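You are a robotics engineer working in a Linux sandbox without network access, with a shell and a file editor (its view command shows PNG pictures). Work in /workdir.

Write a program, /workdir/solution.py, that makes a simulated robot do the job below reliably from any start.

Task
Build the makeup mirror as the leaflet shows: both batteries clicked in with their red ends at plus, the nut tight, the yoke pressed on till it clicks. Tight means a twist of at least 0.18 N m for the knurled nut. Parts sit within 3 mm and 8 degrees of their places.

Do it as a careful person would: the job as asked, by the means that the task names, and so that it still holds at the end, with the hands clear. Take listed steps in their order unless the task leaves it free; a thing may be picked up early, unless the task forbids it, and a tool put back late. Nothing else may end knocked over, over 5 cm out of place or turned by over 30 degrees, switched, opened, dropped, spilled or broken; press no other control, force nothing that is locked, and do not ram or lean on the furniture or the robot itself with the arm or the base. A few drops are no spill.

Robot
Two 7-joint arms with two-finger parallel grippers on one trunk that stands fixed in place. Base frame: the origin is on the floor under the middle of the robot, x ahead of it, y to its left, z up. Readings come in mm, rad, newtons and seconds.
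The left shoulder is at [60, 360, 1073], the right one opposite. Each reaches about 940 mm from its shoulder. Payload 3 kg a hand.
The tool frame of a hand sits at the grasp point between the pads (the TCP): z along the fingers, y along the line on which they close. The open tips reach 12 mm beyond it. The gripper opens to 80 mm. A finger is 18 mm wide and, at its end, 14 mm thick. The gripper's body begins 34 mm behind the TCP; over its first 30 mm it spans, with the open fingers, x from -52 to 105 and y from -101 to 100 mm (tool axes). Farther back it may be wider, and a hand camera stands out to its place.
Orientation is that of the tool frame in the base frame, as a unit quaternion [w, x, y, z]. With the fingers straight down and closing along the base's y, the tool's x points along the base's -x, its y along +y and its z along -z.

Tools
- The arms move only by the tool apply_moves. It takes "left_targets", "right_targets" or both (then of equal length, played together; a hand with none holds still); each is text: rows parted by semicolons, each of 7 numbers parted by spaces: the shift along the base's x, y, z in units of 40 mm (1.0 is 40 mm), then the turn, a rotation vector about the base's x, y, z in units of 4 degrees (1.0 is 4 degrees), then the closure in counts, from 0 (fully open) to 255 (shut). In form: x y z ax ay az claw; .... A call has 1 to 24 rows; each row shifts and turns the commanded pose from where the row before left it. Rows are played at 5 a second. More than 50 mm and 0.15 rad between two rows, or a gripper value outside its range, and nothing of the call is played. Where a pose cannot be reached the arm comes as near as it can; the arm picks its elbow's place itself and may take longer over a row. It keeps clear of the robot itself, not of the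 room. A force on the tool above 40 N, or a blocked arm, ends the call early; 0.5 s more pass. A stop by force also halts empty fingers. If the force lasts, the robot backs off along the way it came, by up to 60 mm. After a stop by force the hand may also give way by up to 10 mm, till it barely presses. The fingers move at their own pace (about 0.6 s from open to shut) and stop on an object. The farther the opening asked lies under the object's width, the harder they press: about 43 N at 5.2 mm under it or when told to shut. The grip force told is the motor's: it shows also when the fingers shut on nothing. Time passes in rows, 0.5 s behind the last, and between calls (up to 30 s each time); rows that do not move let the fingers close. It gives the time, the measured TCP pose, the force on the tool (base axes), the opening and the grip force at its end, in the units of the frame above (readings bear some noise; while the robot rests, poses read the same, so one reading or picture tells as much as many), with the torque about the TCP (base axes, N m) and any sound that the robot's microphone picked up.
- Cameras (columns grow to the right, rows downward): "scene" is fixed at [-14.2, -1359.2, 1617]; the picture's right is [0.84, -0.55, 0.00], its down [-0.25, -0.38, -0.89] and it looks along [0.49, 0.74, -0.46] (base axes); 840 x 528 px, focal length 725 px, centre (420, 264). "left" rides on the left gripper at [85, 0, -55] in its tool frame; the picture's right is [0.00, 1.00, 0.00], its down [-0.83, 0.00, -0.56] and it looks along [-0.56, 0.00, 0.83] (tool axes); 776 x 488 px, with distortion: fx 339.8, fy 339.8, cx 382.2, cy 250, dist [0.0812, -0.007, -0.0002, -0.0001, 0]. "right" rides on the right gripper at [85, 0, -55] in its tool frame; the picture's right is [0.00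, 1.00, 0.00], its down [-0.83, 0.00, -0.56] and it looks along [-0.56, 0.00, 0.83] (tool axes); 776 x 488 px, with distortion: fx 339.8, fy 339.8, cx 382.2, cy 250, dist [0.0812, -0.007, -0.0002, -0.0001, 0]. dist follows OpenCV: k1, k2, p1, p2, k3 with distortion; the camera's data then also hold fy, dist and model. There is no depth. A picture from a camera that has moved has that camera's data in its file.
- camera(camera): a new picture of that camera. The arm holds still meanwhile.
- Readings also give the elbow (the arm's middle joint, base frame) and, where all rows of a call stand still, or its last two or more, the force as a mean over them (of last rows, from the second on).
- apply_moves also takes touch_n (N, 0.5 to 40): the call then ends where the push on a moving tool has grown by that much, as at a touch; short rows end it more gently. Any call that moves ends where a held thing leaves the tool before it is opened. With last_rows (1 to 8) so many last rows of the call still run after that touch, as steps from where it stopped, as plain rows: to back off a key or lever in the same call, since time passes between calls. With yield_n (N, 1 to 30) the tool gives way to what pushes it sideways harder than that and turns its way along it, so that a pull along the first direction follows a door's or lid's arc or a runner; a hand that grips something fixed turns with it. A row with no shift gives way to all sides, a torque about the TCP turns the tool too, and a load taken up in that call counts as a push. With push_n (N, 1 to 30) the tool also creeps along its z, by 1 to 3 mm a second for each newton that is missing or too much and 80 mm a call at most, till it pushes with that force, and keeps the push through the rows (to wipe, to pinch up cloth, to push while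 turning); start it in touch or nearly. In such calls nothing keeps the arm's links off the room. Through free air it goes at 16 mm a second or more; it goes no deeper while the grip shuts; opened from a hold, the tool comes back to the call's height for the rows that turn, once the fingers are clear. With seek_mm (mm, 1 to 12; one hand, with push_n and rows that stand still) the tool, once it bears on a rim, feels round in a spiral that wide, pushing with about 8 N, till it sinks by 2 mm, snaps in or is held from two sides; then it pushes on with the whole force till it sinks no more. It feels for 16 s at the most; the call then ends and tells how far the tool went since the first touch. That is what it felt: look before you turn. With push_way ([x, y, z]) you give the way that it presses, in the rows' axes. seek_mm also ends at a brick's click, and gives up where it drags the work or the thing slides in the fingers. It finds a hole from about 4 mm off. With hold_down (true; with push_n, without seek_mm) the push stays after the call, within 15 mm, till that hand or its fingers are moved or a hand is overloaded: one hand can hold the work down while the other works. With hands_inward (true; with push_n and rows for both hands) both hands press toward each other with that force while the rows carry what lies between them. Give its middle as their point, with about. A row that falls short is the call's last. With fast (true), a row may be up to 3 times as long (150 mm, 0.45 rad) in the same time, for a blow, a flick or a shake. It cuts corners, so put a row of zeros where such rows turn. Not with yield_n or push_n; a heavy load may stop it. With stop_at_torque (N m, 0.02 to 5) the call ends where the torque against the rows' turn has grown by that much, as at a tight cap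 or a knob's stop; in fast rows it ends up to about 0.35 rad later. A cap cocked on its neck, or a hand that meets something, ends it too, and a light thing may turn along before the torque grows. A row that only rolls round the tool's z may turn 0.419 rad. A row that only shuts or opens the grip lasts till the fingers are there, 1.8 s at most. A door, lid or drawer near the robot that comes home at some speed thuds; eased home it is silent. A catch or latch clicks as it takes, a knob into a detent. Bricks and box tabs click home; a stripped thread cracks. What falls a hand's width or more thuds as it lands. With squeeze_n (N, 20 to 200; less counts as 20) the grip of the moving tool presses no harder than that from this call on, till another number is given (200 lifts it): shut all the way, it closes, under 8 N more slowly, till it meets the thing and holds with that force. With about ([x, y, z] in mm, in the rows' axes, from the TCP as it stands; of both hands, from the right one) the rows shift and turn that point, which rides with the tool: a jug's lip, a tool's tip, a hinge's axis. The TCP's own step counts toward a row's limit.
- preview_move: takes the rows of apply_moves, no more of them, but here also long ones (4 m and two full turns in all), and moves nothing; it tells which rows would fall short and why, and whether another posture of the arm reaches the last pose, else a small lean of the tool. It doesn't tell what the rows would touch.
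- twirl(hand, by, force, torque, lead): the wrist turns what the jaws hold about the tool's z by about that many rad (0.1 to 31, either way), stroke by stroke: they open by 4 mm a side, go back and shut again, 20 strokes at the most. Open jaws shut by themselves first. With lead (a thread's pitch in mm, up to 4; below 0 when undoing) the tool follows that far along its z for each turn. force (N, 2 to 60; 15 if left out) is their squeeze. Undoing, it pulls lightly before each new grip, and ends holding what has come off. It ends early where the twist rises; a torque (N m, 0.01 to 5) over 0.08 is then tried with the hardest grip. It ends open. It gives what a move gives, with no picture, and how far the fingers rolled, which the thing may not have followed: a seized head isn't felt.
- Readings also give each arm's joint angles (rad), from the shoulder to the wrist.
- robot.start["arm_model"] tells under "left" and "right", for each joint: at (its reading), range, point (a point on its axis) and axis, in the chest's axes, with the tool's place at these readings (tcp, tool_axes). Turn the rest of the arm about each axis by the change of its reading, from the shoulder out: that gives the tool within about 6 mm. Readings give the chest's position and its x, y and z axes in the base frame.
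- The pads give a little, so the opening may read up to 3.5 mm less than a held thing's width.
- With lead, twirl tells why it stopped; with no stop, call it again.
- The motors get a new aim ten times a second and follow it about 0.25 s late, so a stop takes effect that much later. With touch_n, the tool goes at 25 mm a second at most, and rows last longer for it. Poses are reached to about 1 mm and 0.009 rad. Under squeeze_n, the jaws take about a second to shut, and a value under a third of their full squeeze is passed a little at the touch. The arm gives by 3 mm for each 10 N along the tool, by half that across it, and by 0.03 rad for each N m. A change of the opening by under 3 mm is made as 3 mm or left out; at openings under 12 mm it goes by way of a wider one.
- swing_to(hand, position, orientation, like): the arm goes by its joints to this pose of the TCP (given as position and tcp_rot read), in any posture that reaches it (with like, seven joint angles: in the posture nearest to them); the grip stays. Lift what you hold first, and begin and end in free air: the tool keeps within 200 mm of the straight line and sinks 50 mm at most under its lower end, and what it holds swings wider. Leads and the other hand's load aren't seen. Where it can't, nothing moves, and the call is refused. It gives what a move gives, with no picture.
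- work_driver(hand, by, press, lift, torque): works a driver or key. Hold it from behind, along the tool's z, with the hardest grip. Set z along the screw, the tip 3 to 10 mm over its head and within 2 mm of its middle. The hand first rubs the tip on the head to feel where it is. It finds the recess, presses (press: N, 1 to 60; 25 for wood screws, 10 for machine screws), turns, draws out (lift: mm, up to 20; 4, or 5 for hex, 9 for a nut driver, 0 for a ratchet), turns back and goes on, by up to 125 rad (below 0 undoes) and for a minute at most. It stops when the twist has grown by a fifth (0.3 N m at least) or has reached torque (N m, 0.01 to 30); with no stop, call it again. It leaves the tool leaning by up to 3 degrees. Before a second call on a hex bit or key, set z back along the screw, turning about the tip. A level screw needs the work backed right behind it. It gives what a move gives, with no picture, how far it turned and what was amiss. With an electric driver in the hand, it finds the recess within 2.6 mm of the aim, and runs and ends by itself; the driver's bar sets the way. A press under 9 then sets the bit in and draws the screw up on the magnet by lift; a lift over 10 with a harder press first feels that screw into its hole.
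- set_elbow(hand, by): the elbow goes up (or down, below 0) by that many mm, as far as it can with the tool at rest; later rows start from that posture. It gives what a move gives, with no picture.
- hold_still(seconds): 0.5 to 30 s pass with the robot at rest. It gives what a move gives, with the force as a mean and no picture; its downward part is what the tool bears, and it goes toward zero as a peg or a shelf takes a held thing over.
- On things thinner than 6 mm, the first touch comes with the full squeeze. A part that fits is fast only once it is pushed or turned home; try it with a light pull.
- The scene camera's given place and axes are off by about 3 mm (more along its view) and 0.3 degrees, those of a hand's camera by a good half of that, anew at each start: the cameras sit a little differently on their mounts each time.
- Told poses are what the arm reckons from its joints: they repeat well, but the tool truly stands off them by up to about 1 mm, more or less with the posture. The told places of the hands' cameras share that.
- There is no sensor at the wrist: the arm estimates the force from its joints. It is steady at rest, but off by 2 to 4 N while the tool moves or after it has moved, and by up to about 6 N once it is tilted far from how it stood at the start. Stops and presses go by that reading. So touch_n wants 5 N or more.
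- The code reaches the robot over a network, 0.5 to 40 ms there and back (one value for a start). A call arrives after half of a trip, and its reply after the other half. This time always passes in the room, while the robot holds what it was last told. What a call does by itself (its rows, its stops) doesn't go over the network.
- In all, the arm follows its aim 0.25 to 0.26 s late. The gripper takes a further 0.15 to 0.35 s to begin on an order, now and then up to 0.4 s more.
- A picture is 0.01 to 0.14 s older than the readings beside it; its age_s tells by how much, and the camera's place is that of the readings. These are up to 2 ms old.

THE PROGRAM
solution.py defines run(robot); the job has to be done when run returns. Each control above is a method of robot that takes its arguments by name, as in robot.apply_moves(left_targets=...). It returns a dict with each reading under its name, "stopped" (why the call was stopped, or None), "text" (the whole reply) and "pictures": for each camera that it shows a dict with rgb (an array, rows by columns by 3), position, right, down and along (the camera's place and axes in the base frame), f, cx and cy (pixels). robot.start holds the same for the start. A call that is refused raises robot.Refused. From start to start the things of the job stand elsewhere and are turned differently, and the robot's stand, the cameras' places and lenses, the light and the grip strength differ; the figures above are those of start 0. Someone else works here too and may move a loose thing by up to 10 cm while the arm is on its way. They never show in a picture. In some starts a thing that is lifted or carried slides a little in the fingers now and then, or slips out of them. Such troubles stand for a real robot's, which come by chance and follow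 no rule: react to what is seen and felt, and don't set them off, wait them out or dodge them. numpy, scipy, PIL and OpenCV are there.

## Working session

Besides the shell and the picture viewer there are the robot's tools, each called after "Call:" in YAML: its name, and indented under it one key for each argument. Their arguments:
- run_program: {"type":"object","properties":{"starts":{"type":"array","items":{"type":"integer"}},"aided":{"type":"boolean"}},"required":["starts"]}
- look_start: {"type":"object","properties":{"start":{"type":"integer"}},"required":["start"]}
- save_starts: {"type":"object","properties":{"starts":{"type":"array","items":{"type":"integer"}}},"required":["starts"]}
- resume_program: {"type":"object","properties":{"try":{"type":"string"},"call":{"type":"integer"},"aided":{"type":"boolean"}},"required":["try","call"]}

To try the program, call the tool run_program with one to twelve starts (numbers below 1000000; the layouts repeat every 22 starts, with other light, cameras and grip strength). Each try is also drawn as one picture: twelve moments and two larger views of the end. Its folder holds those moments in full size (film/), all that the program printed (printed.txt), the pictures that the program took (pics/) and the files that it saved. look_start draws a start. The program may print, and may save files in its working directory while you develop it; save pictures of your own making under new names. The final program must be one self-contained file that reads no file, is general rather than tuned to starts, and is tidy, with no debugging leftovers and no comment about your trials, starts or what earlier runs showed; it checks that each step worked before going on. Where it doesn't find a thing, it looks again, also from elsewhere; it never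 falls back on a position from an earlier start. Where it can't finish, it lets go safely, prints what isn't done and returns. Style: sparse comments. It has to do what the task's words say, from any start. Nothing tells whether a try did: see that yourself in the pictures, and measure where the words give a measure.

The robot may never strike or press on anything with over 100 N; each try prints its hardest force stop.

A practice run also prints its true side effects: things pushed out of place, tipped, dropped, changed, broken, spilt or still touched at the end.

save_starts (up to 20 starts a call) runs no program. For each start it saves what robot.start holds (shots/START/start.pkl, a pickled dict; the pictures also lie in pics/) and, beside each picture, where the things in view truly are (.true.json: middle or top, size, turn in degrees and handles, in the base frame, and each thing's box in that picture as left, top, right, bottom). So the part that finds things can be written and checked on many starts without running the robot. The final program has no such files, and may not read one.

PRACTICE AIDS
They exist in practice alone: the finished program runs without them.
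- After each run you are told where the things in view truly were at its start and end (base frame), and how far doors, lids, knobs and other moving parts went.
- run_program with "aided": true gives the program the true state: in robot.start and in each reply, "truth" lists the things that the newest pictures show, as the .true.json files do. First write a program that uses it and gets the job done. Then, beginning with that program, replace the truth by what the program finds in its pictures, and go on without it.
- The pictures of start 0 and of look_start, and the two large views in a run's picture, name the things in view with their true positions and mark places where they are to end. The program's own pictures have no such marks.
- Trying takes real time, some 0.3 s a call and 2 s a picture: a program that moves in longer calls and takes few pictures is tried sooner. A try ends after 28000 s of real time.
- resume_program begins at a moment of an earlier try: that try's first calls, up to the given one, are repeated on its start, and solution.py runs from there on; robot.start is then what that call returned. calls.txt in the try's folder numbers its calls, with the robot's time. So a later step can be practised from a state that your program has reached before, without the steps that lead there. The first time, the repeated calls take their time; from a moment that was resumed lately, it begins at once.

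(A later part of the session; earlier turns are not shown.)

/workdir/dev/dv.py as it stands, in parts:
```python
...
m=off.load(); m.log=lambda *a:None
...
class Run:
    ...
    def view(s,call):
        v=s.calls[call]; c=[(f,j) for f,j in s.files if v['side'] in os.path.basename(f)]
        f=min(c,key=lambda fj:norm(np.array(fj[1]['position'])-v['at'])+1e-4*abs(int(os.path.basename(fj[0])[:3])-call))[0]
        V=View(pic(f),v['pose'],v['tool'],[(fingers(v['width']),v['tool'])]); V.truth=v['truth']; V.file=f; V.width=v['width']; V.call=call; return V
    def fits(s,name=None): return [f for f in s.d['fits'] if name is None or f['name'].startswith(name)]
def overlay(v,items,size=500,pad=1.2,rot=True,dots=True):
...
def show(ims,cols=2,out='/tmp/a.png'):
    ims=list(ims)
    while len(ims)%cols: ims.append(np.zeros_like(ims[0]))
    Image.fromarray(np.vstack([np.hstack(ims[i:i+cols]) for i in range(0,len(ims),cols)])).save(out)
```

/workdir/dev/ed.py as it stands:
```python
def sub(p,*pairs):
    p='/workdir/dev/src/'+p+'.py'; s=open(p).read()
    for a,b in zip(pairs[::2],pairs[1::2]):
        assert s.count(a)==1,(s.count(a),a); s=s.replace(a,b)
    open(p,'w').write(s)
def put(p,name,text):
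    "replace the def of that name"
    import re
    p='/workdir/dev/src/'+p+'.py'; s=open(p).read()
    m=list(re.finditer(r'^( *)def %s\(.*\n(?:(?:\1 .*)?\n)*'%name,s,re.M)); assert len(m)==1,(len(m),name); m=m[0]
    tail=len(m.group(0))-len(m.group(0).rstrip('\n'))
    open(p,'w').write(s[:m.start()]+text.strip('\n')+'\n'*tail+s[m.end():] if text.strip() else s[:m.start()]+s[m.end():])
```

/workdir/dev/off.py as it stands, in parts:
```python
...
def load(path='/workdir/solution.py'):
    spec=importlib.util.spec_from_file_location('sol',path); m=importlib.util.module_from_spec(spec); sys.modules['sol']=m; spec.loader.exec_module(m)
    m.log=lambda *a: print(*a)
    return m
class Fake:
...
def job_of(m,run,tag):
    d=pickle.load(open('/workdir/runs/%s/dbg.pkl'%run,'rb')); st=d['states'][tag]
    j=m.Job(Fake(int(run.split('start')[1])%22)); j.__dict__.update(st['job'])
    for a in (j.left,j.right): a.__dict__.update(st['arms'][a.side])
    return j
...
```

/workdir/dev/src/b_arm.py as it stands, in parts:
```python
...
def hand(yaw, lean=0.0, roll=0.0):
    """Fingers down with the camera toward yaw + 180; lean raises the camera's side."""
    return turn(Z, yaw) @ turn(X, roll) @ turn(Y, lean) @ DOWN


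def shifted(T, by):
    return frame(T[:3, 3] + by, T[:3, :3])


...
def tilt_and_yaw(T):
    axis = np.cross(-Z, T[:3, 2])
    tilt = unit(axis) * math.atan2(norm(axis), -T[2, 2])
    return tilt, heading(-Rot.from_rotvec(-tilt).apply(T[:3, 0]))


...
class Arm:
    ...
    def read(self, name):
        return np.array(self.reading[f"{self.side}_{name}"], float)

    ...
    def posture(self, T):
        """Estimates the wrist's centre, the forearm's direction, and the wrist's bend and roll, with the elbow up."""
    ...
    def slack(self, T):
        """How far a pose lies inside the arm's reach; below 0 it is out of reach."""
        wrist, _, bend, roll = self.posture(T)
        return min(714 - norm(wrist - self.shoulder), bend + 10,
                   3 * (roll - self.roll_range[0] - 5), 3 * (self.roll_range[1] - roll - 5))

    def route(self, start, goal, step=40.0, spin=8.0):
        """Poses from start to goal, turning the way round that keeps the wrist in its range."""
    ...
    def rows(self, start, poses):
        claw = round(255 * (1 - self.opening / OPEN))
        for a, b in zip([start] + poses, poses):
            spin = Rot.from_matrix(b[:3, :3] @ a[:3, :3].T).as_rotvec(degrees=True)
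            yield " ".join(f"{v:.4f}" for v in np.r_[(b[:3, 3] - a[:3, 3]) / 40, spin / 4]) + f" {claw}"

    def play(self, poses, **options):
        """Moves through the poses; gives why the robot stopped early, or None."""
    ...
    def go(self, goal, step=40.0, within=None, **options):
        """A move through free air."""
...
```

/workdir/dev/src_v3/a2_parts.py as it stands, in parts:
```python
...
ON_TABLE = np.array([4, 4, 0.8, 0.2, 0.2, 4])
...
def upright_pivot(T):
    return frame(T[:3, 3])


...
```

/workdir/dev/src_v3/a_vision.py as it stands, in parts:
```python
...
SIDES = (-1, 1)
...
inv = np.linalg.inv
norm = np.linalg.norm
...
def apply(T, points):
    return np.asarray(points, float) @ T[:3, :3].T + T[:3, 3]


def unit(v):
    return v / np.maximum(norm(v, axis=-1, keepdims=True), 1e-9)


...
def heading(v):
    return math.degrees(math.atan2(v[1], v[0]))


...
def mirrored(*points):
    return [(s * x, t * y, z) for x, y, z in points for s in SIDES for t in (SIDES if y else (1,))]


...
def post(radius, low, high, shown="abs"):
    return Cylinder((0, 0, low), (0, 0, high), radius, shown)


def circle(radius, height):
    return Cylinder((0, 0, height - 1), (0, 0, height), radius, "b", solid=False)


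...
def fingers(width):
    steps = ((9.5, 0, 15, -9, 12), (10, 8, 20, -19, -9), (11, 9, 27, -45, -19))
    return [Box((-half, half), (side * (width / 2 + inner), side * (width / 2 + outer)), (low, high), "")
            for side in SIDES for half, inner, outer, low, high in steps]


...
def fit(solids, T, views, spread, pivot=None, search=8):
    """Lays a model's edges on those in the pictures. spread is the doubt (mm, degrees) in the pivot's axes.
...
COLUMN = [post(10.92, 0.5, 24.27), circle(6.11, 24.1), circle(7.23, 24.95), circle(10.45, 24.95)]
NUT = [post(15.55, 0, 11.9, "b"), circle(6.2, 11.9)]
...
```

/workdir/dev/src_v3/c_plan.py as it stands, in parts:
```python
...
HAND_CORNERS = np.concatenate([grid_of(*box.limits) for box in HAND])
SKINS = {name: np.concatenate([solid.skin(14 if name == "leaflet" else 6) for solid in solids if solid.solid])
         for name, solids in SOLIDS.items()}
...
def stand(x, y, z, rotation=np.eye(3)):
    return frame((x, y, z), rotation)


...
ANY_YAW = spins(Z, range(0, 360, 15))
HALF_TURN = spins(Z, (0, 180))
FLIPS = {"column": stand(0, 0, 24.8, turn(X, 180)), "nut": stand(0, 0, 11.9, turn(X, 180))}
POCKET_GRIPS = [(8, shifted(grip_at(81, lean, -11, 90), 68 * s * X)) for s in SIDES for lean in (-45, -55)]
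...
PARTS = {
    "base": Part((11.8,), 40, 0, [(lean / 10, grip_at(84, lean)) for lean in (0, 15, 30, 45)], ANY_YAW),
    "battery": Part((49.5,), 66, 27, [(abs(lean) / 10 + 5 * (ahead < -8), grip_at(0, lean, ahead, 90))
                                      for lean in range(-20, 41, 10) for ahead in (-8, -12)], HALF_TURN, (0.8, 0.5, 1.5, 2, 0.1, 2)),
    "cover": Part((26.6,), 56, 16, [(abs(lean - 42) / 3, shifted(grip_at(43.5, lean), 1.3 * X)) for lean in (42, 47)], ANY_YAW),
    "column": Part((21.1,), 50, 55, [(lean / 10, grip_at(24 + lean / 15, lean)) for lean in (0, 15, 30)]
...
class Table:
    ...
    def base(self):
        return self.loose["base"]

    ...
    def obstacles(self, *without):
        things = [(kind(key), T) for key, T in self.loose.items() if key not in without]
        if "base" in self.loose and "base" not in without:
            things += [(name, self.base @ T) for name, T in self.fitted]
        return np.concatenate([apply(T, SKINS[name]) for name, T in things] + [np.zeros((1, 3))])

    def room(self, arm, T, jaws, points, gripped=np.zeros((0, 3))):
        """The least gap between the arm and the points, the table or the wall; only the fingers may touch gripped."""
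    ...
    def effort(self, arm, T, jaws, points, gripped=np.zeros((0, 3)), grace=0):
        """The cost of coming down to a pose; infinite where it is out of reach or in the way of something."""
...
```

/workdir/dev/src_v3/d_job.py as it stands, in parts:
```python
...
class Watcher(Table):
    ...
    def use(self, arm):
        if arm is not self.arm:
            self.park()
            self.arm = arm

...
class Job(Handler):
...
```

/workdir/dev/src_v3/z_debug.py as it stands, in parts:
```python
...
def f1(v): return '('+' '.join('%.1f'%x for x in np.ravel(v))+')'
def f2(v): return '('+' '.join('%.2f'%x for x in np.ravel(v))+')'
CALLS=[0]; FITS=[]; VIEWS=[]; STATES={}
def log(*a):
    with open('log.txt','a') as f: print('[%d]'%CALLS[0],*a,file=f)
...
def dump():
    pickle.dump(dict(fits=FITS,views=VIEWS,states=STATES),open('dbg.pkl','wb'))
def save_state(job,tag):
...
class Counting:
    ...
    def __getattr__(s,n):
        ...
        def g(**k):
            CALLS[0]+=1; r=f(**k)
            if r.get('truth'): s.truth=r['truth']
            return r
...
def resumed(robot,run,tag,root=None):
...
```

```bash
cd /workdir; cat > /tmp/t1.py <<'E'
exec(open('/workdir/dev/dv.py').read())
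j=off.job_of(m,'028_start1','gave up'); a=j.right
seats=[stand(0,0,16)@s for s in ANY_YAW]
P=j.obstacles()
print(j.base[:3,3], j.held)
for s in seats:
    pose=j.base@s@inv(j.hold); pre=shifted(pose,(97+22)*Z-110*unit(pose[:3,0]*(1,1,0)))
    print('%.0f'%tilt_and_yaw(pose)[1],'%.1f'%j.effort(a,pose,[34],P,grace=2),'slack %.0f %.0f %.0f'%(a.slack(pose),a.slack(shifted(pose,119*Z)),a.slack(pre)),'room %.0f'%j.room(a,pre,[80],P), '%.0f %.0f'%(a.posture(pre).bend,a.posture(pre).roll), 'load %.0f'%cKDTree(P).query(apply(pre@j.hold,SKINS['cover']))[0].min())
E
python3 /tmp/t1.py; python3 -c "
import pickle;s=pickle.load(open('/workdir/shots/0/start.pkl','rb'));import pprint;pprint.pprint(s['arm_model']['right'],width=200,compact=True); print([k for k in s])"
```

```text
[ 670.25 -236.31  739.68] cover
67 3.8 slack 72 76 -3 room 100 110 -41 load 49
82 4.0 slack 81 89 46 room 100 91 -44 load 49
97 3.9 slack 71 78 87 room 100 77 -48 load 49
112 3.5 slack 61 67 74 room 100 64 -52 load 49
127 4.0 slack 51 56 62 room 100 52 -55 load 49
142 4.2 slack 42 44 50 room 100 40 -57 load 49
157 4.3 slack 33 32 37 room 100 27 -55 load 49
172 inf slack -20 21 -19 room 100 -29 -208 load 49
-173 inf slack -21 -9 -18 room 100 -28 -186 load 50
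-158 inf slack -21 -9 -18 room 100 -28 -166 load 51
-143 inf slack -20 26 30 room 100 20 66 load 50
-128 3.7 slack 37 37 42 room 100 32 56 load 49
-113 4.0 slack 46 49 54 room 100 44 56 load 49
-98 4.1 slack 55 60 67 room 100 57 54 load 48
-83 3.9 slack 65 72 79 room 100 69 50 load 49
-68 3.5 slack 75 83 80 room 100 82 46 load 49
-53 3.8 slack 85 93 26 room 100 97 42 load 48
-38 4.0 slack 62 65 -21 room 100 113 38 load 48
-23 4.0 slack 39 41 -58 room 100 117 27 load 49
-8 4.1 slack 23 24 -82 room 100 120 15 load 49
7 4.0 slack 16 16 -94 room 100 121 4 load 50
22 3.3 slack 17 18 -91 room 100 121 -8 load 51
37 3.3 slack 28 29 -74 room 100 119 -20 load 50
52 3.5 slack 47 49 -45 room 100 116 -31 load 49
{'at': [0.14888, -0.47647, 0.10455, 2.49669, 0.05079, 1.11893, 0.21834],
 'axis': [[0.0, 0.0, 1.0], [-0.1484, 0.9889, 0.0], [-0.4536, -0.0681, 0.8886], [-0.2393, 0.9698, -0.0479], [0.8785, 0.1953, -0.4359], [-0.218, 0.9759, -0.0021], [0.0011, -0.0019, -1.0]],
 'point': [[60.0, -360.0, 0.0], [60.0, -360.0, 0.0], [-83.3, -381.5, 280.8], [-12.5, -362.2, 318.4], [359.0, -275.1, 225.2], [359.0, -275.1, 225.2], [445.0, -256.1, 118.2]],
 'range': [[-2.86234, 2.86234], [-1.72788, 1.72788], [-2.86234, 2.86234], [0.10472, 3.03687], [-2.86234, 2.86234], [-0.57596, 3.12414], [-3.64774, 2.07694]],
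 'slides': [False, False, False, False, False, False, False],
 'tcp': [445.1, -256.3, 18.2],
 'tool_axes': [[-1.0, -0.0014, -0.0011], [-0.0014, 1.0, -0.0019], [0.0011, -0.0019, -1.0]]}
['stopped', 'text', 'time_s', 'left_position', 'left_tcp_rot', 'left_ft_force', 'left_wrist_torque', 'left_grip_width', 'left_finger_force', 'left_joint angles', 'left_elbow', 'right_position', 'right_tcp_rot', 'right_ft_force', 'right_wrist_torque', 'right_grip_width', 'right_finger_force', 'right_joint angles', 'right_elbow', 'chest position', 'chest axes', 'pictures', 'arm_model']
```

```bash
cd /workdir; ls runs/028_start13 | head; sed -n '92,94p' runs/028_start13/calls.txt | cut -c1-400; ls runs/028_start13/pics | head -5; cat runs/028_start13/pics/$(ls runs/028_start13/pics | grep json | grep -v true| sed -n 20p) | head -c 900; grep -h -o "preview[^\n]*" -r runs/0[01]*/printed.txt | head -3; grep -h -i -E "short|posture" -r runs/0[01]*/printed.txt | cut -c1-400| sort | uniq | head -8
```

```text
calls.txt
dbg.pkl
film
film.png
log.txt
pics
printed.txt
solution.py
92 179.8 s apply_moves
93 180.6 s apply_moves
94 181.3 s apply_moves
000_left.json
000_left.png
000_right.json
000_right.png
000_scene.json
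{"position": [595.2, 13.0, 838.8], "right": [-0.4659, 0.8848, 0.0007], "down": [0.7287, 0.3832, 0.5676], "along": [0.5019, 0.2649, -0.8233], "f": 339.8, "cx": 382.2, "cy": 250.0, "fy": 339.8, "dist": [0.0812, -0.007, -0.0002, -0.0001, 0], "model": "radial", "age_s": 0.031}
```

```bash
cd /workdir; python3 - <<'E'
exec(open('dev/ed.py').read())
sub('z_debug',"            if r.get('truth')","            if 'right_joint angles' in r: JOINTS.append({k:v for k,v in r.items() if k.split('_',1)[-1] in ('position','tcp_rot','joint angles','elbow')}|dict(call=CALLS[0]))\n            if r.get('truth')","CALLS=[0];","CALLS=[0]; JOINTS=[];","dict(fits=FITS,","dict(joints=JOINTS,fits=FITS,")
E
cat > dev/src/x2.py <<'E'

def run(robot):
    robot=Counting(robot); job=Job(robot); rng=np.random.default_rng(0); out=[]
    try:
        job.use(job.right); job.right.go(stand(600,-300,1050,hand(0)))
        for side in ('right','left'):
            arm=getattr(job,side)
            if side=='left': job.use(arm); arm.go(stand(600,150,1050,hand(0)))
            t=_time.time()
            for i in range(900):
                y=rng.uniform(-620,330) if side=='right' else rng.uniform(-330,380)
                G=stand(rng.uniform(470,920),y,rng.uniform(750,980),hand(rng.uniform(-180,180),rng.choice([0,15,30,42,50,-30,-45,-55]),0))
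                if arm.slack(G)<-25: continue
                P=arm.route(arm.pose,G,step=60,spin=14)
                if len(P)>24: P=P[1::2]+P[-1:]
                r=robot.preview_move(**{side+'_targets':';'.join(arm.rows(arm.pose,P))})
                out.append((side,G,P,{k:v for k,v in r.items() if k not in('pictures','truth')}))
                if _time.time()-t>500: break
    except Exception: log(traceback.format_exc()); print(traceback.format_exc()[-600:])
    pickle.dump(out,open('prev.pkl','wb')); print(len(out)); dump()
E
dev/mk x2
```

```text
1688 lines
```

Call:
run_program:
  starts: [3]
  aided: true

```text
start 3: the program ran to its end; ended at 17 s after 1062 calls; force stops 0; side effects: none; picture: runs/029_start3/film.png
truly, at the start (base frame, mm): mirror base middle [674.0, -212.0, 794.0], turned -101.0 degrees; battery cover middle [723.0, 16.0, 759.0], turned -101.0 degrees; column middle [566.0, -121.0, 752.0], turned 26.0 degrees; mirror head middle [774.0, -492.0, 813.0], turned -81.0 degrees; battery middle [552.0, -18.0, 755.0], turned -90.0 degrees; battery middle [596.0, -18.0, 755.0], turned 90.0 degrees; knurled nut middle [590.0, 173.0, 746.0], turned -120.0 degrees; yoke middle [596.0, -417.0, 797.0], turned -103.0 degrees; yoke rest middle [596.0, -417.0, 752.0], turned -103.0 degrees; mirror rest middle [774.0, -492.0, 779.0], turned -81.0 degrees; battery rest middle [574.0, -18.0, 746.0], turned -90.0 degrees
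truly, at the end (base frame, mm): mirror base middle [674.0, -212.0, 794.0], turned -101.0 degrees; battery cover middle [723.0, 16.0, 759.0], turned -101.0 degrees; column middle [566.0, -121.0, 752.0], turned 26.0 degrees; mirror head middle [774.0, -492.0, 813.0], turned -81.0 degrees; battery middle [552.0, -18.0, 755.0], turned -90.0 degrees; battery middle [596.0, -18.0, 755.0], turned 90.0 degrees; knurled nut middle [590.0, 173.0, 746.0], turned -120.0 degrees; yoke middle [596.0, -417.0, 797.0], turned -103.0 degrees; battery rest middle [574.0, -18.0, 746.0], turned -90.0 degrees; yoke rest middle [596.0, -417.0, 752.0], turned -103.0 degrees; mirror leaflet middle [985.0, 144.0, 873.0], turned -95.0 degrees
1058
```

```bash
cd /workdir; cat > /tmp/t1.py <<'E'
exec(open('/workdir/dev/dv.py').read())
import re,collections
D=pickle.load(open('runs/029_start3/prev.pkl','rb'))
j=m.Job(off.Fake(3))
print(D[0][3].keys())
c=collections.Counter(re.sub(r'[-\d.]+','#',d[3]['text'].split('\n')[-1])[:260] for d in D)
for k,v in c.most_common(8): print(v,k)
print([d[3]['text'] for d in D if 'short' in d[3]['text']][0][:1500])
E
python3 /tmp/t1.py
```

```text
dict_keys(['stopped', 'text', 'every row is in reach'])
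987 every row is in reach
21 right hand would fall short: row # (row #: the arm is stretched; short by # mm and # rad; no clear posture reaches the last pose from here; it does with the tool turned by [#, #, #] rad about the base axes)
16 left hand would fall short: row # (row #: the arm is stretched; short by # mm and # rad; no clear posture reaches the last pose from here; it does with the tool turned by [#, #, #] rad about the base axes)
12 left hand would fall short: row #, # (row #: the arm is stretched; short by # mm and # rad; no clear posture reaches the last pose from here; it does with the tool turned by [#, #, #] rad about the base axes)
9 right hand would fall short: row #, # (row #: the arm is stretched; short by # mm and # rad; no clear posture reaches the last pose from here; it does with the tool turned by [#, #, #] rad about the base axes)
4 right hand would fall short: row # (row #: the arm is stretched; short by # mm and # rad; no clear posture reaches the last pose from here)
4 left hand would fall short: row # (row #: the arm is stretched; short by # mm and # rad; no clear posture reaches the last pose from here)
3 left hand would fall short: row #, # (row #: the arm is stretched; short by # mm and # rad; no clear posture reaches the last pose from here)
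right hand would fall short: row 7 (row 7: the arm is stretched; short by 15.0 mm and 0.07 rad; no clear posture reaches the last pose from here; it does with the tool turned by [0.262, -0.209, -0.401] rad about the base axes)
```

```bash
cd /workdir; cat > dev/src/x2.py <<'E'

def run(robot):
    robot=Counting(robot); job=resumed(robot,'028_start13','the second battery'); arm=job.left; arm.opening=0
    try:
        G=stand(695.4,-249.9,803.3,hand(135,42)); S=arm.pose
        st=[S,shifted(S,72*Z)]; st+= [shifted(T,140*unit((arm.shoulder-T[:3,3])*(1,1,0))) for T in (st[1],shifted(G,77*Z))]+[shifted(G,77*Z),G]
        P=sum([arm.route(a,b) for a,b in zip(st,st[1:])],[]); print(len(P))
        print(robot.preview_move(left_targets=';'.join(arm.rows(S,P[5:29])))['text'])
        print(robot.preview_move(left_targets=';'.join(arm.rows(S,st[1:])))['text'])
        for i in range(0,len(P),3):
            arm.play(P[i:i+3]); p=arm.posture(arm.pose)
            print(f1(arm.pose[:3,3]),f1(np.degrees(arm.read('joint angles'))),'est %.0f %.0f slack %.0f'%(p.bend,p.roll,arm.slack(arm.pose)))
        print(arm.reading['text'][-300:])
    except Exception: log(traceback.format_exc()); print(traceback.format_exc()[-600:])
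    dump()
E
dev/mk x2
```

```text
1683 lines
```

Call:
resume_program:
  try: "028_start13"
  call: 90
  aided: true

```text
start 13: the program ran to its end; ended at 182 s after 12 calls; force stops 0; side effects: lm cover is still touched; picture: runs/030_start13/film.png
truly, at the start (base frame, mm): mirror base middle [781.0, -97.0, 794.0], turned -90.0 degrees; battery cover middle [860.0, 74.0, 759.0], turned 101.0 degrees; column middle [631.0, 170.0, 752.0], turned -17.0 degrees; mirror head middle [842.0, -460.0, 813.0], turned -58.0 degrees; battery middle [633.0, 33.0, 755.0], turned -62.0 degrees; battery middle [672.0, 53.0, 755.0], turned 118.0 degrees; knurled nut middle [678.0, 314.0, 746.0], turned -11.0 degrees; yoke middle [627.0, -371.0, 797.0], turned -58.0 degrees; yoke rest middle [627.0, -371.0, 752.0], turned -58.0 degrees; battery rest middle [653.0, 43.0, 746.0], turned -62.0 degrees
truly, at the end (base frame, mm): mirror base middle [741.0, -106.0, 794.0], turned -105.0 degrees; battery cover middle [629.0, -187.0, 858.0], turned 101.0 degrees; mirror head middle [842.0, -460.0, 813.0], turned -58.0 degrees; battery middle [767.0, -113.0, 767.0], turned -106.0 degrees; yoke middle [627.0, -371.0, 797.0], turned -58.0 degrees; yoke rest middle [627.0, -371.0, 752.0], turned -58.0 degrees; mirror rest middle [842.0, -460.0, 779.0], turned -58.0 degrees
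30
left hand would fall short: row 18, 19, 20, 21, 22, 23, 24 (row 18: joint 7 at its end (1 is at the shoulder); short by 21.0 mm and 0.0 rad; another posture of the arm reaches the last pose)
left hand would fall short: row 4, 5 (row 4: joint 7 at its end (1 is at the shoulder); short by 91.0 mm and 0.0 rad; another posture of the arm reaches the last pose)
(860.6 73.2 869.3) (16.5 58.5 5.4 69.5 45.0 18.8 114.0) est 20 -106 slack 23
(827.9 85.0 879.6) (13.7 50.7 9.6 81.9 49.3 14.2 107.6) est 18 -95 slack 28
(738.6 116.9 881.0) (-0.1 39.2 26.3 104.3 64.8 3.4 86.6) est 16 -63 slack 26
(712.7 86.5 880.8) (0.0 38.9 30.7 106.4 69.0 -1.3 83.8) est 13 -86 slack 23
(661.7 -15.2 880.4) (11.4 40.3 31.2 104.9 72.3 -8.9 88.2) est 16 -61 slack 26
(611.5 -119.0 880.5) (36.3 41.3 15.0 99.2 75.7 -9.6 99.9) est -12 159 slack -2
(601.5 -160.7 879.2) (53.2 43.2 -2.3 96.5 69.7 -3.6 116.3) est -9 172 slack 1
(629.3 -187.6 881.0) (77.9 56.5 -38.4 86.1 89.5 17.0 118.7) est 6 -100 slack 16
^^^
  File "solution.py", line 640, in play
    self.reading = self.robot.apply_moves(**{f"{self.side}_targets": ";".join(rows[i:i + 24])}, **options)
                   ~~~~~~~~~~~~~~~~~~~~~~^^^^^^^^^^^^^^^^^^^^^^^^^^^^^^^^^^^^^^^^^^^^^^^^^^^^^^^^^^^^^^^^^
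  File "solution.py", line 1671, in g
    CALLS[0]+=1; r=f(**k)
                   ~^^^^^
           ~~~~~~~~~~~~^^
Refused: row 1 steps farther than a row can; nothing moved
```

```bash
cd /workdir; dev/mk; cat > /tmp/t1.py <<'E'
exec(open('/workdir/dev/dv.py').read())
import time
j=off.job_of(m,'027_start14','gave up'); a=j.right
P=j.obstacles('yoke'); print(len(P),{k:len(v) for k,v in SKINS.items()})
T=stand(680,-300,780,hand(20,30))
for f,n in ((lambda:a.posture(T),'posture'),(lambda:j.room(a,T,[40,20],P),'room'),(lambda:j.effort(a,T,[40,20],P),'effort'),(lambda:a.pose,'pose'),(lambda:fingers(3),'fingers'),(lambda:j.obstacles(),'obst')):
    t=time.time()
    for _ in range(100): f()
    print(n,'%.2f ms'%((time.time()-t)*10))
print({k:(v[:3,3],round(heading(v[:,0])),round(v[2,2],2)) for k,v in j.loose.items()}, j.lost)
T=j.loose['yoke']; G=apply(T,SKINS['yoke'])
for c,g in POCKET_GRIPS:
  for s in HALF_TURN:
    H=T@s@g
    if H[2,2]<-.5: print(H[:3,3],'slack %.0f room %.1f'%(a.slack(H),j.room(a,H,[44,24],P,G)),'tips',apply(H,mirrored((9,36,12)))[:,2].min(),'corn',apply(H,HAND_CORNERS)[:,2].min(),a.posture(H).wrist)
E
python3 /tmp/t1.py
```

```text
1677 lines
9738 {'leaflet': 1472, 'base': 1316, 'head': 1251, 'yoke': 503, 'cover': 1400, 'battery': 84, 'nut': 66, 'column': 55, 'battery rest': 765, 'yoke rest': 924, 'head rest': 2320}
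posture 0.21 ms
room 6.28 ms
effort 6.77 ms
pose 0.01 ms
fingers 0.01 ms
obst 0.10 ms
{'leaflet': (array([837.88, 196.65, 742.23]), -104, np.float64(0.87)), 'base': (array([ 767.75, -266.4 ,  739.81]), 141, np.float64(1.0)), 'head': (array([ 828.76, -476.36,  811.1 ]), 90, np.float64(1.0)), 'head rest': (array([ 828.76, -476.36,  811.1 ]), 90, np.float64(1.0)), 'yoke rest': (array([ 627.05, -480.83,  750.23]), 120, np.float64(1.0)), 'battery rest': (array([709.85,  51.54, 754.63]), 52, np.float64(1.0)), 'yoke': (array([ 669.3 , -447.47,  750.79]), 122, np.float64(-0.02))} {'yoke'}
[ 708.88 -342.75  756.62] slack -12 room -20.7 tips 741.7998693775818 corn 750.2000618474616 [ 769.88 -263.74  958.2 ]
[ 707.66 -343.51  757.89] slack 24 room -19.3 tips 742.8649768692005 corn 763.4504050165142 [ 738.62 -287.41  973.5 ]
[ 780.73 -458.22  756.71] slack -74 room -22.4 tips 741.8865055202489 corn 750.2866979901287 [ 839.33 -368.36  954.41]
[ 779.5  -458.99  757.97] slack -41 room -22.1 tips 742.9516130118676 corn 763.5370411591813 [ 807.63 -387.36  969.33]
```

View /workdir/runs/028_start13/film.png

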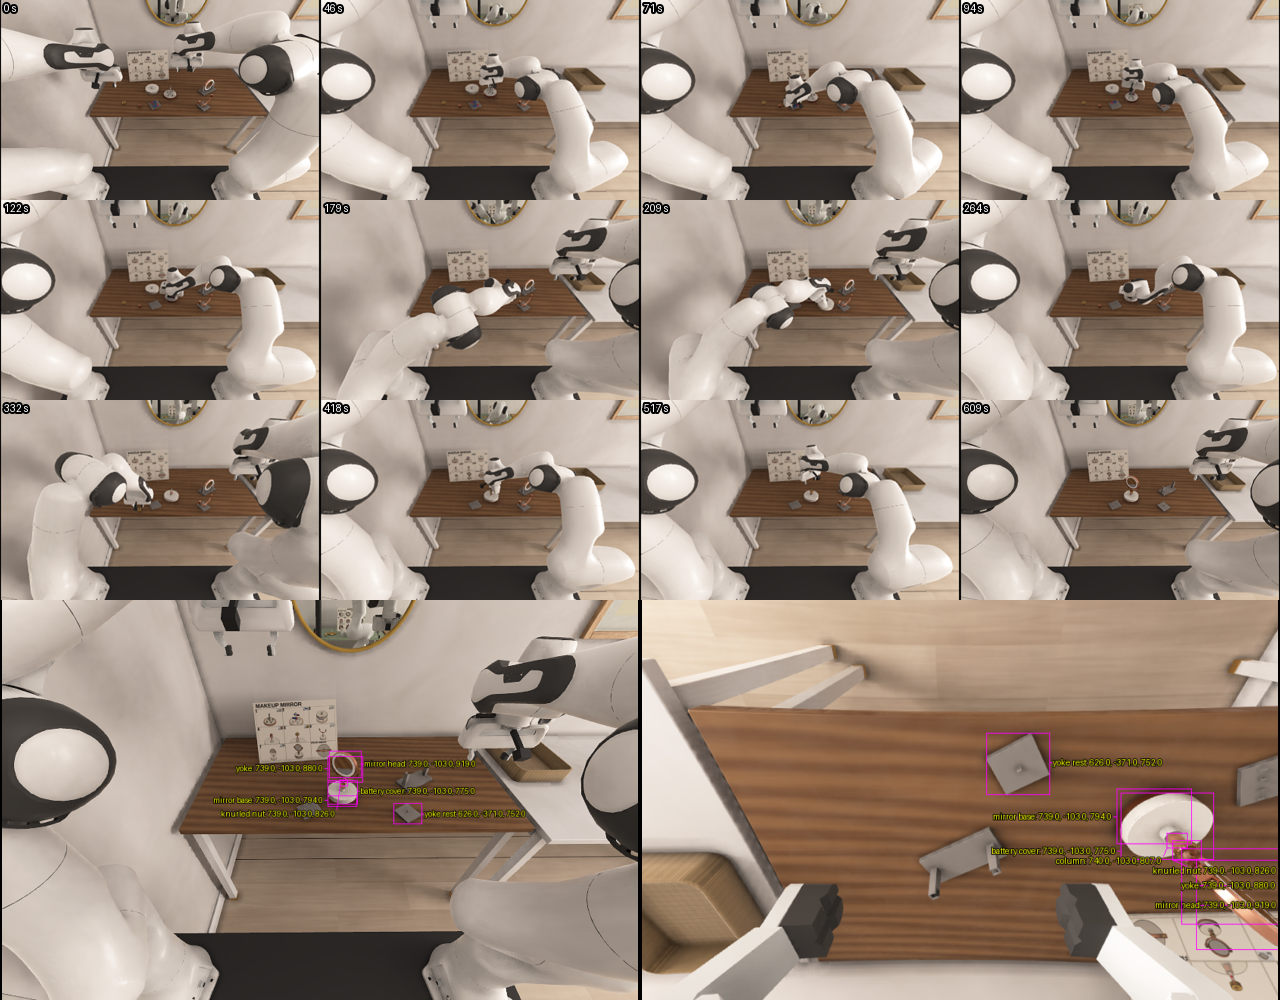

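```bash
cd /workdir; grep -h -E "look r.*(nut|column) \([0-9 -]+\) y-?[0-9]+ t(8|9|1[0-9])[0-9]" runs/027_start11/log.txt | cut -c1-150 | head -8; for s in 14 18; do echo $s; grep -h -E "look r.*(nut|column) \([0-9 -]+\) y-?[0-9]+ t(8|9|1[0-9])[0-9]" runs/027_start$s/log.txt | cut -c1-150 | head -8; done; cat dev/refine.py | head -50
```

```text
[211] look r base (691 -214 794) y-147 t0|column (691 -214 807) y-27 t0|battery (676 -192 767) y-146 t21|nut (646 -113 746) y60 t180
[213] look r base (691 -214 794) y-147 t0|cover (691 -215 775) y5 t0|column (691 -214 807) y-27 t0|battery (706 -237 767) y-146 t1|battery (676 -192 7
[215] look r base (691 -214 794) y-147 t0|cover (691 -215 775) y5 t0|column (691 -214 807) y-27 t0|battery (706 -237 767) y-146 t1|battery (676 -192 7
[220] look r base (691 -214 794) y-147 t0|cover (691 -215 775) y5 t0|column (691 -214 807) y-27 t0|battery (706 -237 767) y-146 t1|battery (676 -192 7
[222] look r base (691 -214 794) y-147 t0|cover (691 -215 775) y5 t0|column (691 -214 807) y-27 t0|battery (706 -237 767) y-146 t1|battery (676 -192 7
[228] look r base (691 -214 794) y-147 t0|cover (691 -215 775) y5 t0|column (691 -214 807) y-27 t0|battery (706 -237 767) y-146 t1|battery (676 -192 7
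[232] look r base (691 -214 794) y-147 t0|cover (691 -215 775) y5 t0|column (691 -214 807) y-27 t0|battery (706 -237 767) y-146 t1|battery (676 -192 7
[237] look r nut (691 -215 826) y49 t180
14
18
[131] look r column (610 26 751) y59 t90
[133] look r column (610 26 751) y59 t90
[135] look r column (610 26 751) y59 t90
[140] look r column (611 26 776) y59 t90
[144] look r column (611 26 785) y59 t90
[148] look r column (610 26 795) y59 t90
[152] look r column (610 26 805) y59 t90
[156] look r column (611 26 816) y59 t90
# dev: refine model dimensions from pictures
import sys; sys.path.insert(0,'/workdir/dev')
from vis1 import *
np.set_printoptions(precision=2,suppress=True,linewidth=170)
def allpts(solids,eye,sp): return list(map(np.concatenate,zip(*[e for s in solids for e in s.edges(eye,sp)])))
def refine(build,par,groups,its=3,reach=2.5,psig=1.0,verbose=True):
    """groups: list of dict(T,views,spread,pivot)"""
    keys=list(par); par=dict(par); par0=dict(par)
    for it in range(its):
        H=np.eye(len(keys))/psig**2; g=np.array([par0[k]-par[k] for k in keys])/psig**2; sh=[]; res=[]
        solids=build(**par)
        for G in groups:
            piv=G.get('pivot'); piv=G['T'] if piv is None else piv
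            T,share=fit(solids,G['T'],G['views'],G['spread'],piv,G.get('search',10)); sh.append(share); G['fit']=T; G['share']=share
            if share<G.get('min',0.3): continue
            moved=T@inv(G['T'])@piv; total=six_of(inv(piv)@moved)
            A=[];B=[];r=[];w=[]
            for v in G['views']:
                eye=apply(inv(T),v.eye); sp=norm(eye)/90
                P,Tn=allpts(solids,eye,sp); W=apply(T,P); px=v.project(W); ah=v.project(apply(T,P+0.1*Tn))-px
                k=~hidden(solids,np.eye(4),eye,P,0.25)&v.sees(W)&(norm(ah,axis=1)*norm(W-v.eye,axis=1)>6)
                if not k.any(): continue
                n=unit(ah[k])[:,::-1]*(1,-1); px=px[k]
                gaps,st=nearest_edges(*v.profiles(px,n,np.arange(-reach,reach+.1,.5)),reach)
                a=np.stack([((v.project(apply(moved@nudge(s)@inv(moved),W[k]))-px)*n).sum(1)*10 for s in 0.1*np.eye(6)],1)
                b=[]
                for key in keys:
                    for e in(1e-3,-1e-3):
                        P2=allpts(build(**{**par,key:par[key]+e}),eye,sp)[0]
                        if len(P2)==len(P): break
                    b.append(((v.project(apply(T,P2[k]))-px)*n).sum(1)/e)
                A.append(a);B.append(np.stack(b,1));r.append(gaps);w.append(st/(1+(gaps/(0.5*reach))**2)**2)
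            A,B,r,w=map(np.concatenate,(A,B,r,w)); spd=np.maximum(G['spread'],1e-3)
            Haa=A.T*w@A+np.diag(spd**-2.); ga=A.T@(w*r)-total/spd**2; Hab=A.T*w@B
            H+=B.T*w@B-Hab.T@np.linalg.solve(Haa,Hab); g+=B.T@(w*r)-Hab.T@np.linalg.solve(Haa,ga)
            res.append(np.sqrt((w*r*r).sum()/w.sum()))
        d=np.linalg.solve(H,g)
        for k,x in zip(keys,d): par[k]+=x
        if verbose: print(it,'share %.3f min %.2f res %.3f'%(np.mean(sh),np.min(sh),np.mean(res)),', '.join('%s=%.2f'%kv for kv in par.items()))
    if verbose: print('  sigma',' '.join('%s %.2f'%kv for kv in zip(keys,np.sqrt(np.diag(inv(H))))))
    return par
def overlay(v,items,size=500,pad=1.2,rot=True,dots=True):
    Q=[]
    for solids,T in items:
        eye=apply(inv(T),v.eye); W=apply(T,outline(solids,eye,norm(eye)/90)[0]); Q.append(v.project(W[v.sees(W)]))
    q=np.concatenate(Q)
    if len(q)==0: return np.zeros((size,size,3),np.uint8)
    m=(q.min(0)+q.max(0))/2; k=size/(max((q.max(0)-q.min(0)).max(),30)*pad)*(-1 if rot else 1)
    M=np.array([[k,0,size/2-k*m[0]],[0,k,size/2-k*m[1]]])
    im=cv2.warpAffine(v.picture['rgb'],M,(size,size),flags=cv2.INTER_CUBIC)
```

```bash
cd /workdir; cat > /tmp/t1.py <<'E'
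exec(open('/workdir/dev/dv.py').read())
ims=[]
R=Run('027_start11')
for f in R.fits('nut'):
    if f['call'] in (195,197,193,191,215,220,222,226,228) and f['call'] in R.calls:
        print(f['call'],'%.2f'%f['share']); ims.append(overlay(R.view(f['call']),[(NUT,f['T'])],300,1.5,dots=False))
R=Run('027_start18')
for f in R.fits('column'):
    if f['call'] in (131,133,135,140,116,114,112) and f['call'] in R.calls:
        print(f['call'],'%.2f'%f['share']); ims.append(overlay(R.view(f['call']),[(COLUMN,f['T'])],300,1.5,dots=False))
show(ims[:12],4)
E
python3 /tmp/t1.py | tr '\n' ';'
```

```text
191 0.93;193 0.88;215 0.71;220 0.62;222 0.59;228 0.62;131 0.54;133 0.47;135 0.55;140 0.52;
```

View /tmp/a.png

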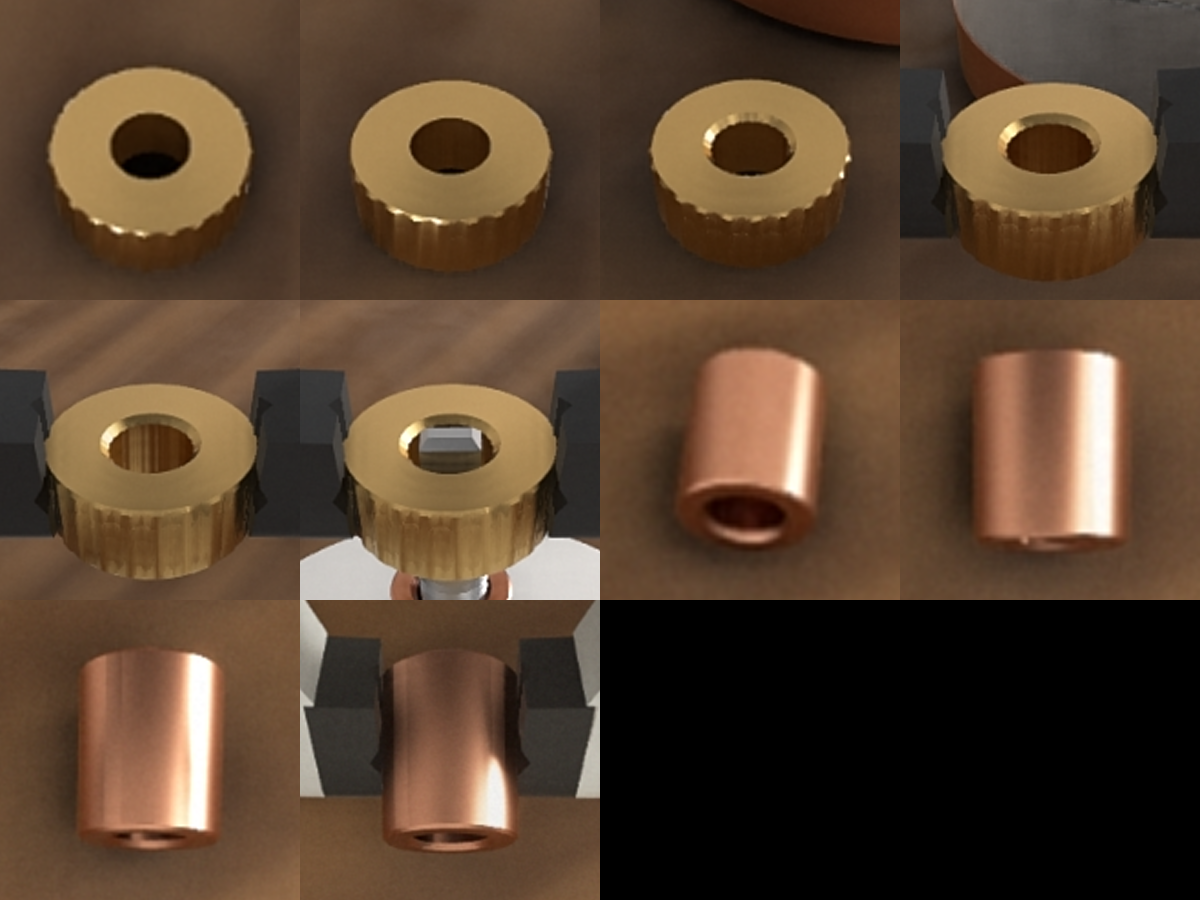

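```bash
cd /workdir; cat > /tmp/t1.py <<'E'
exec(open('/workdir/dev/dv.py').read())
N2=[post(15.55,0,11.9,"ab"),circle(6.2,11.9),circle(7.5,0)]
N3=[post(15.55,0,11.9,"abs"),circle(6.2,11.9),circle(7.5,0)]
C2=[post(10.92,0.6,24.3)]+[circle(r,12.45+s*h) for s in SIDES for r,h in ((6.11,11.65),(7.23,12.5),(10.45,12.5))]
C3=[post(10.85,0.1,24.85)]+[circle(7.23,z) for z in (0,24.95)]
C4=[post(10.92,0.6,24.3)]+[circle(r,12.45+s*h) for s in SIDES for r,h in ((6.11,11.65),(7.23,12.5))]
def test(name,tn,mid,models,runs):
  res={}
  for run in runs:
    R=Run(run)
    for f in R.fits(name):
        if f['call'] not in R.calls: continue
        v=R.view(f['call']); t=[t for t in v.truth if t['name']==tn]
        if not t: continue
        t=t[0]; c=apply(f['T'],mid*Z)
        if norm(c-t['centre'])>5: continue
        held=v.width<60
        for k,M in enumerate(models):
          for fl in ((0,1) if t['tilt']>45 and name=='nut' else (0,)):
            T0=f['T0']@FLIPS[name] if fl else f['T0']
            T,s=fit(M,T0,[v],np.array(PARTS[name].doubt),v.tool,12) if held else fit(M,T0,[v],ON_TABLE,upright_pivot(T0),14)
            res.setdefault((int(round(t['tilt']/90)),held,k,fl),[]).append([s,*(inv(v.tool)[:3,:3]@(apply(T,mid*Z)-t['centre']))])
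  for k in sorted(res): a=np.array(res[k]); print(name,k,len(a),'min %.2f'%a[:,0].min(),a.mean(0),a[:,1:].std(0))
runs=['027_start11','027_start18','027_start14','028_start12','028_start18','028_start19','028_start20']
test('nut','knurled nut',6,[NUT,N2,N3],runs); test('column','column',12.5,[COLUMN,C2,C3,C4],runs)
E
python3 /tmp/t1.py
```

```text
nut (0, False, 0, 0) 23 min 0.61 [ 0.85  0.96 -0.14  0.11] [1.07 1.15 0.56]
nut (0, False, 1, 0) 23 min 0.58 [ 0.75  0.94 -0.14  0.13] [0.97 1.15 0.56]
nut (0, False, 2, 0) 23 min 0.59 [ 0.75  0.97 -0.14  0.1 ] [1.   1.16 0.57]
nut (0, True, 0, 0) 15 min 0.55 [ 0.78  0.3  -0.19  0.74] [1.18 1.   0.52]
nut (0, True, 1, 0) 15 min 0.51 [ 0.75  0.59 -0.2   0.57] [0.96 1.   0.6 ]
nut (0, True, 2, 0) 15 min 0.51 [ 0.75  0.57 -0.2   0.58] [0.97 1.01 0.58]
nut (2, False, 0, 0) 24 min 0.11 [ 0.6   1.69 -0.29 -3.85] [2.98 0.69 4.86]
nut (2, False, 0, 1) 24 min 0.42 [ 0.64  0.46 -0.26 -3.72] [2.27 0.42 4.88]
nut (2, False, 1, 0) 24 min 0.19 [ 0.56  0.83 -0.35 -3.73] [2.04 0.53 4.94]
nut (2, False, 1, 1) 24 min 0.17 [ 0.57  0.77 -0.2  -3.58] [2.01 0.43 4.94]
nut (2, False, 2, 0) 24 min 0.22 [ 0.57  0.57 -0.28 -3.77] [1.86 0.46 4.88]
nut (2, False, 2, 1) 24 min 0.19 [ 0.58  0.54 -0.24 -3.62] [1.86 0.41 4.87]
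nut (2, True, 0, 0) 10 min 0.59 [ 0.61  0.85 -0.16  0.41] [0.68 0.62 0.4 ]
nut (2, True, 0, 1) 10 min 0.65 [ 0.76  0.79 -0.05 -0.02] [0.62 0.55 0.39]
nut (2, True, 1, 0) 10 min 0.57 [ 0.61 -0.7  -0.11  1.24] [0.54 0.57 0.26]
nut (2, True, 1, 1) 10 min 0.73 [ 0.8   0.18 -0.07  0.6 ] [0.64 0.56 0.37]
nut (2, True, 2, 0) 10 min 0.57 [ 0.61 -0.69 -0.11  1.23] [0.54 0.57 0.25]
nut (2, True, 2, 1) 10 min 0.73 [ 0.8   0.18 -0.07  0.6 ] [0.64 0.56 0.37]
column (0, False, 0, 0) 31 min 0.20 [ 0.68  0.7   0.09 -0.13] [1.49 0.74 0.58]
column (0, False, 1, 0) 31 min 0.29 [ 0.68  0.57  0.07 -0.18] [0.8  0.69 0.62]
column (0, False, 2, 0) 31 min 0.26 [ 0.66  0.67  0.09 -0.01] [1.48 0.75 0.72]
column (0, False, 3, 0) 31 min 0.27 [ 0.69  0.68  0.07 -0.1 ] [1.56 0.71 0.62]
column (0, True, 0, 0) 17 min 0.66 [ 0.75 -0.07  0.    0.94] [0.77 0.81 0.59]
column (0, True, 1, 0) 17 min 0.66 [0.75 0.08 0.   0.87] [0.79 0.81 0.57]
column (0, True, 2, 0) 17 min 0.64 [ 0.75 -0.7   0.    1.36] [0.71 0.82 0.71]
column (0, True, 3, 0) 17 min 0.62 [ 0.73 -0.01  0.    0.91] [1.06 0.81 0.7 ]
column (1, False, 0, 0) 4 min 0.38 [ 0.46  1.89 -0.04 -2.14] [3.23 1.49 6.  ]
column (1, False, 1, 0) 4 min 0.41 [ 0.47  1.77 -0.22 -2.01] [3.28 1.72 6.07]
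column (1, False, 2, 0) 4 min 0.41 [ 0.48  1.68 -0.15 -1.94] [3.29 1.72 6.13]
column (1, False, 3, 0) 4 min 0.41 [ 0.45  1.73 -0.1  -2.09] [3.31 1.79 6.01]
column (1, True, 0, 0) 9 min 0.52 [0.54 1.18 0.09 1.04] [0.68 0.42 0.42]
column (1, True, 1, 0) 9 min 0.51 [0.59 0.53 0.1  1.34] [0.6  0.43 0.43]
column (1, True, 2, 0) 9 min 0.51 [0.59 0.1  0.03 1.94] [0.68 0.43 0.37]
column (1, True, 3, 0) 9 min 0.52 [0.57 0.73 0.05 1.14] [0.67 0.43 0.38]
```

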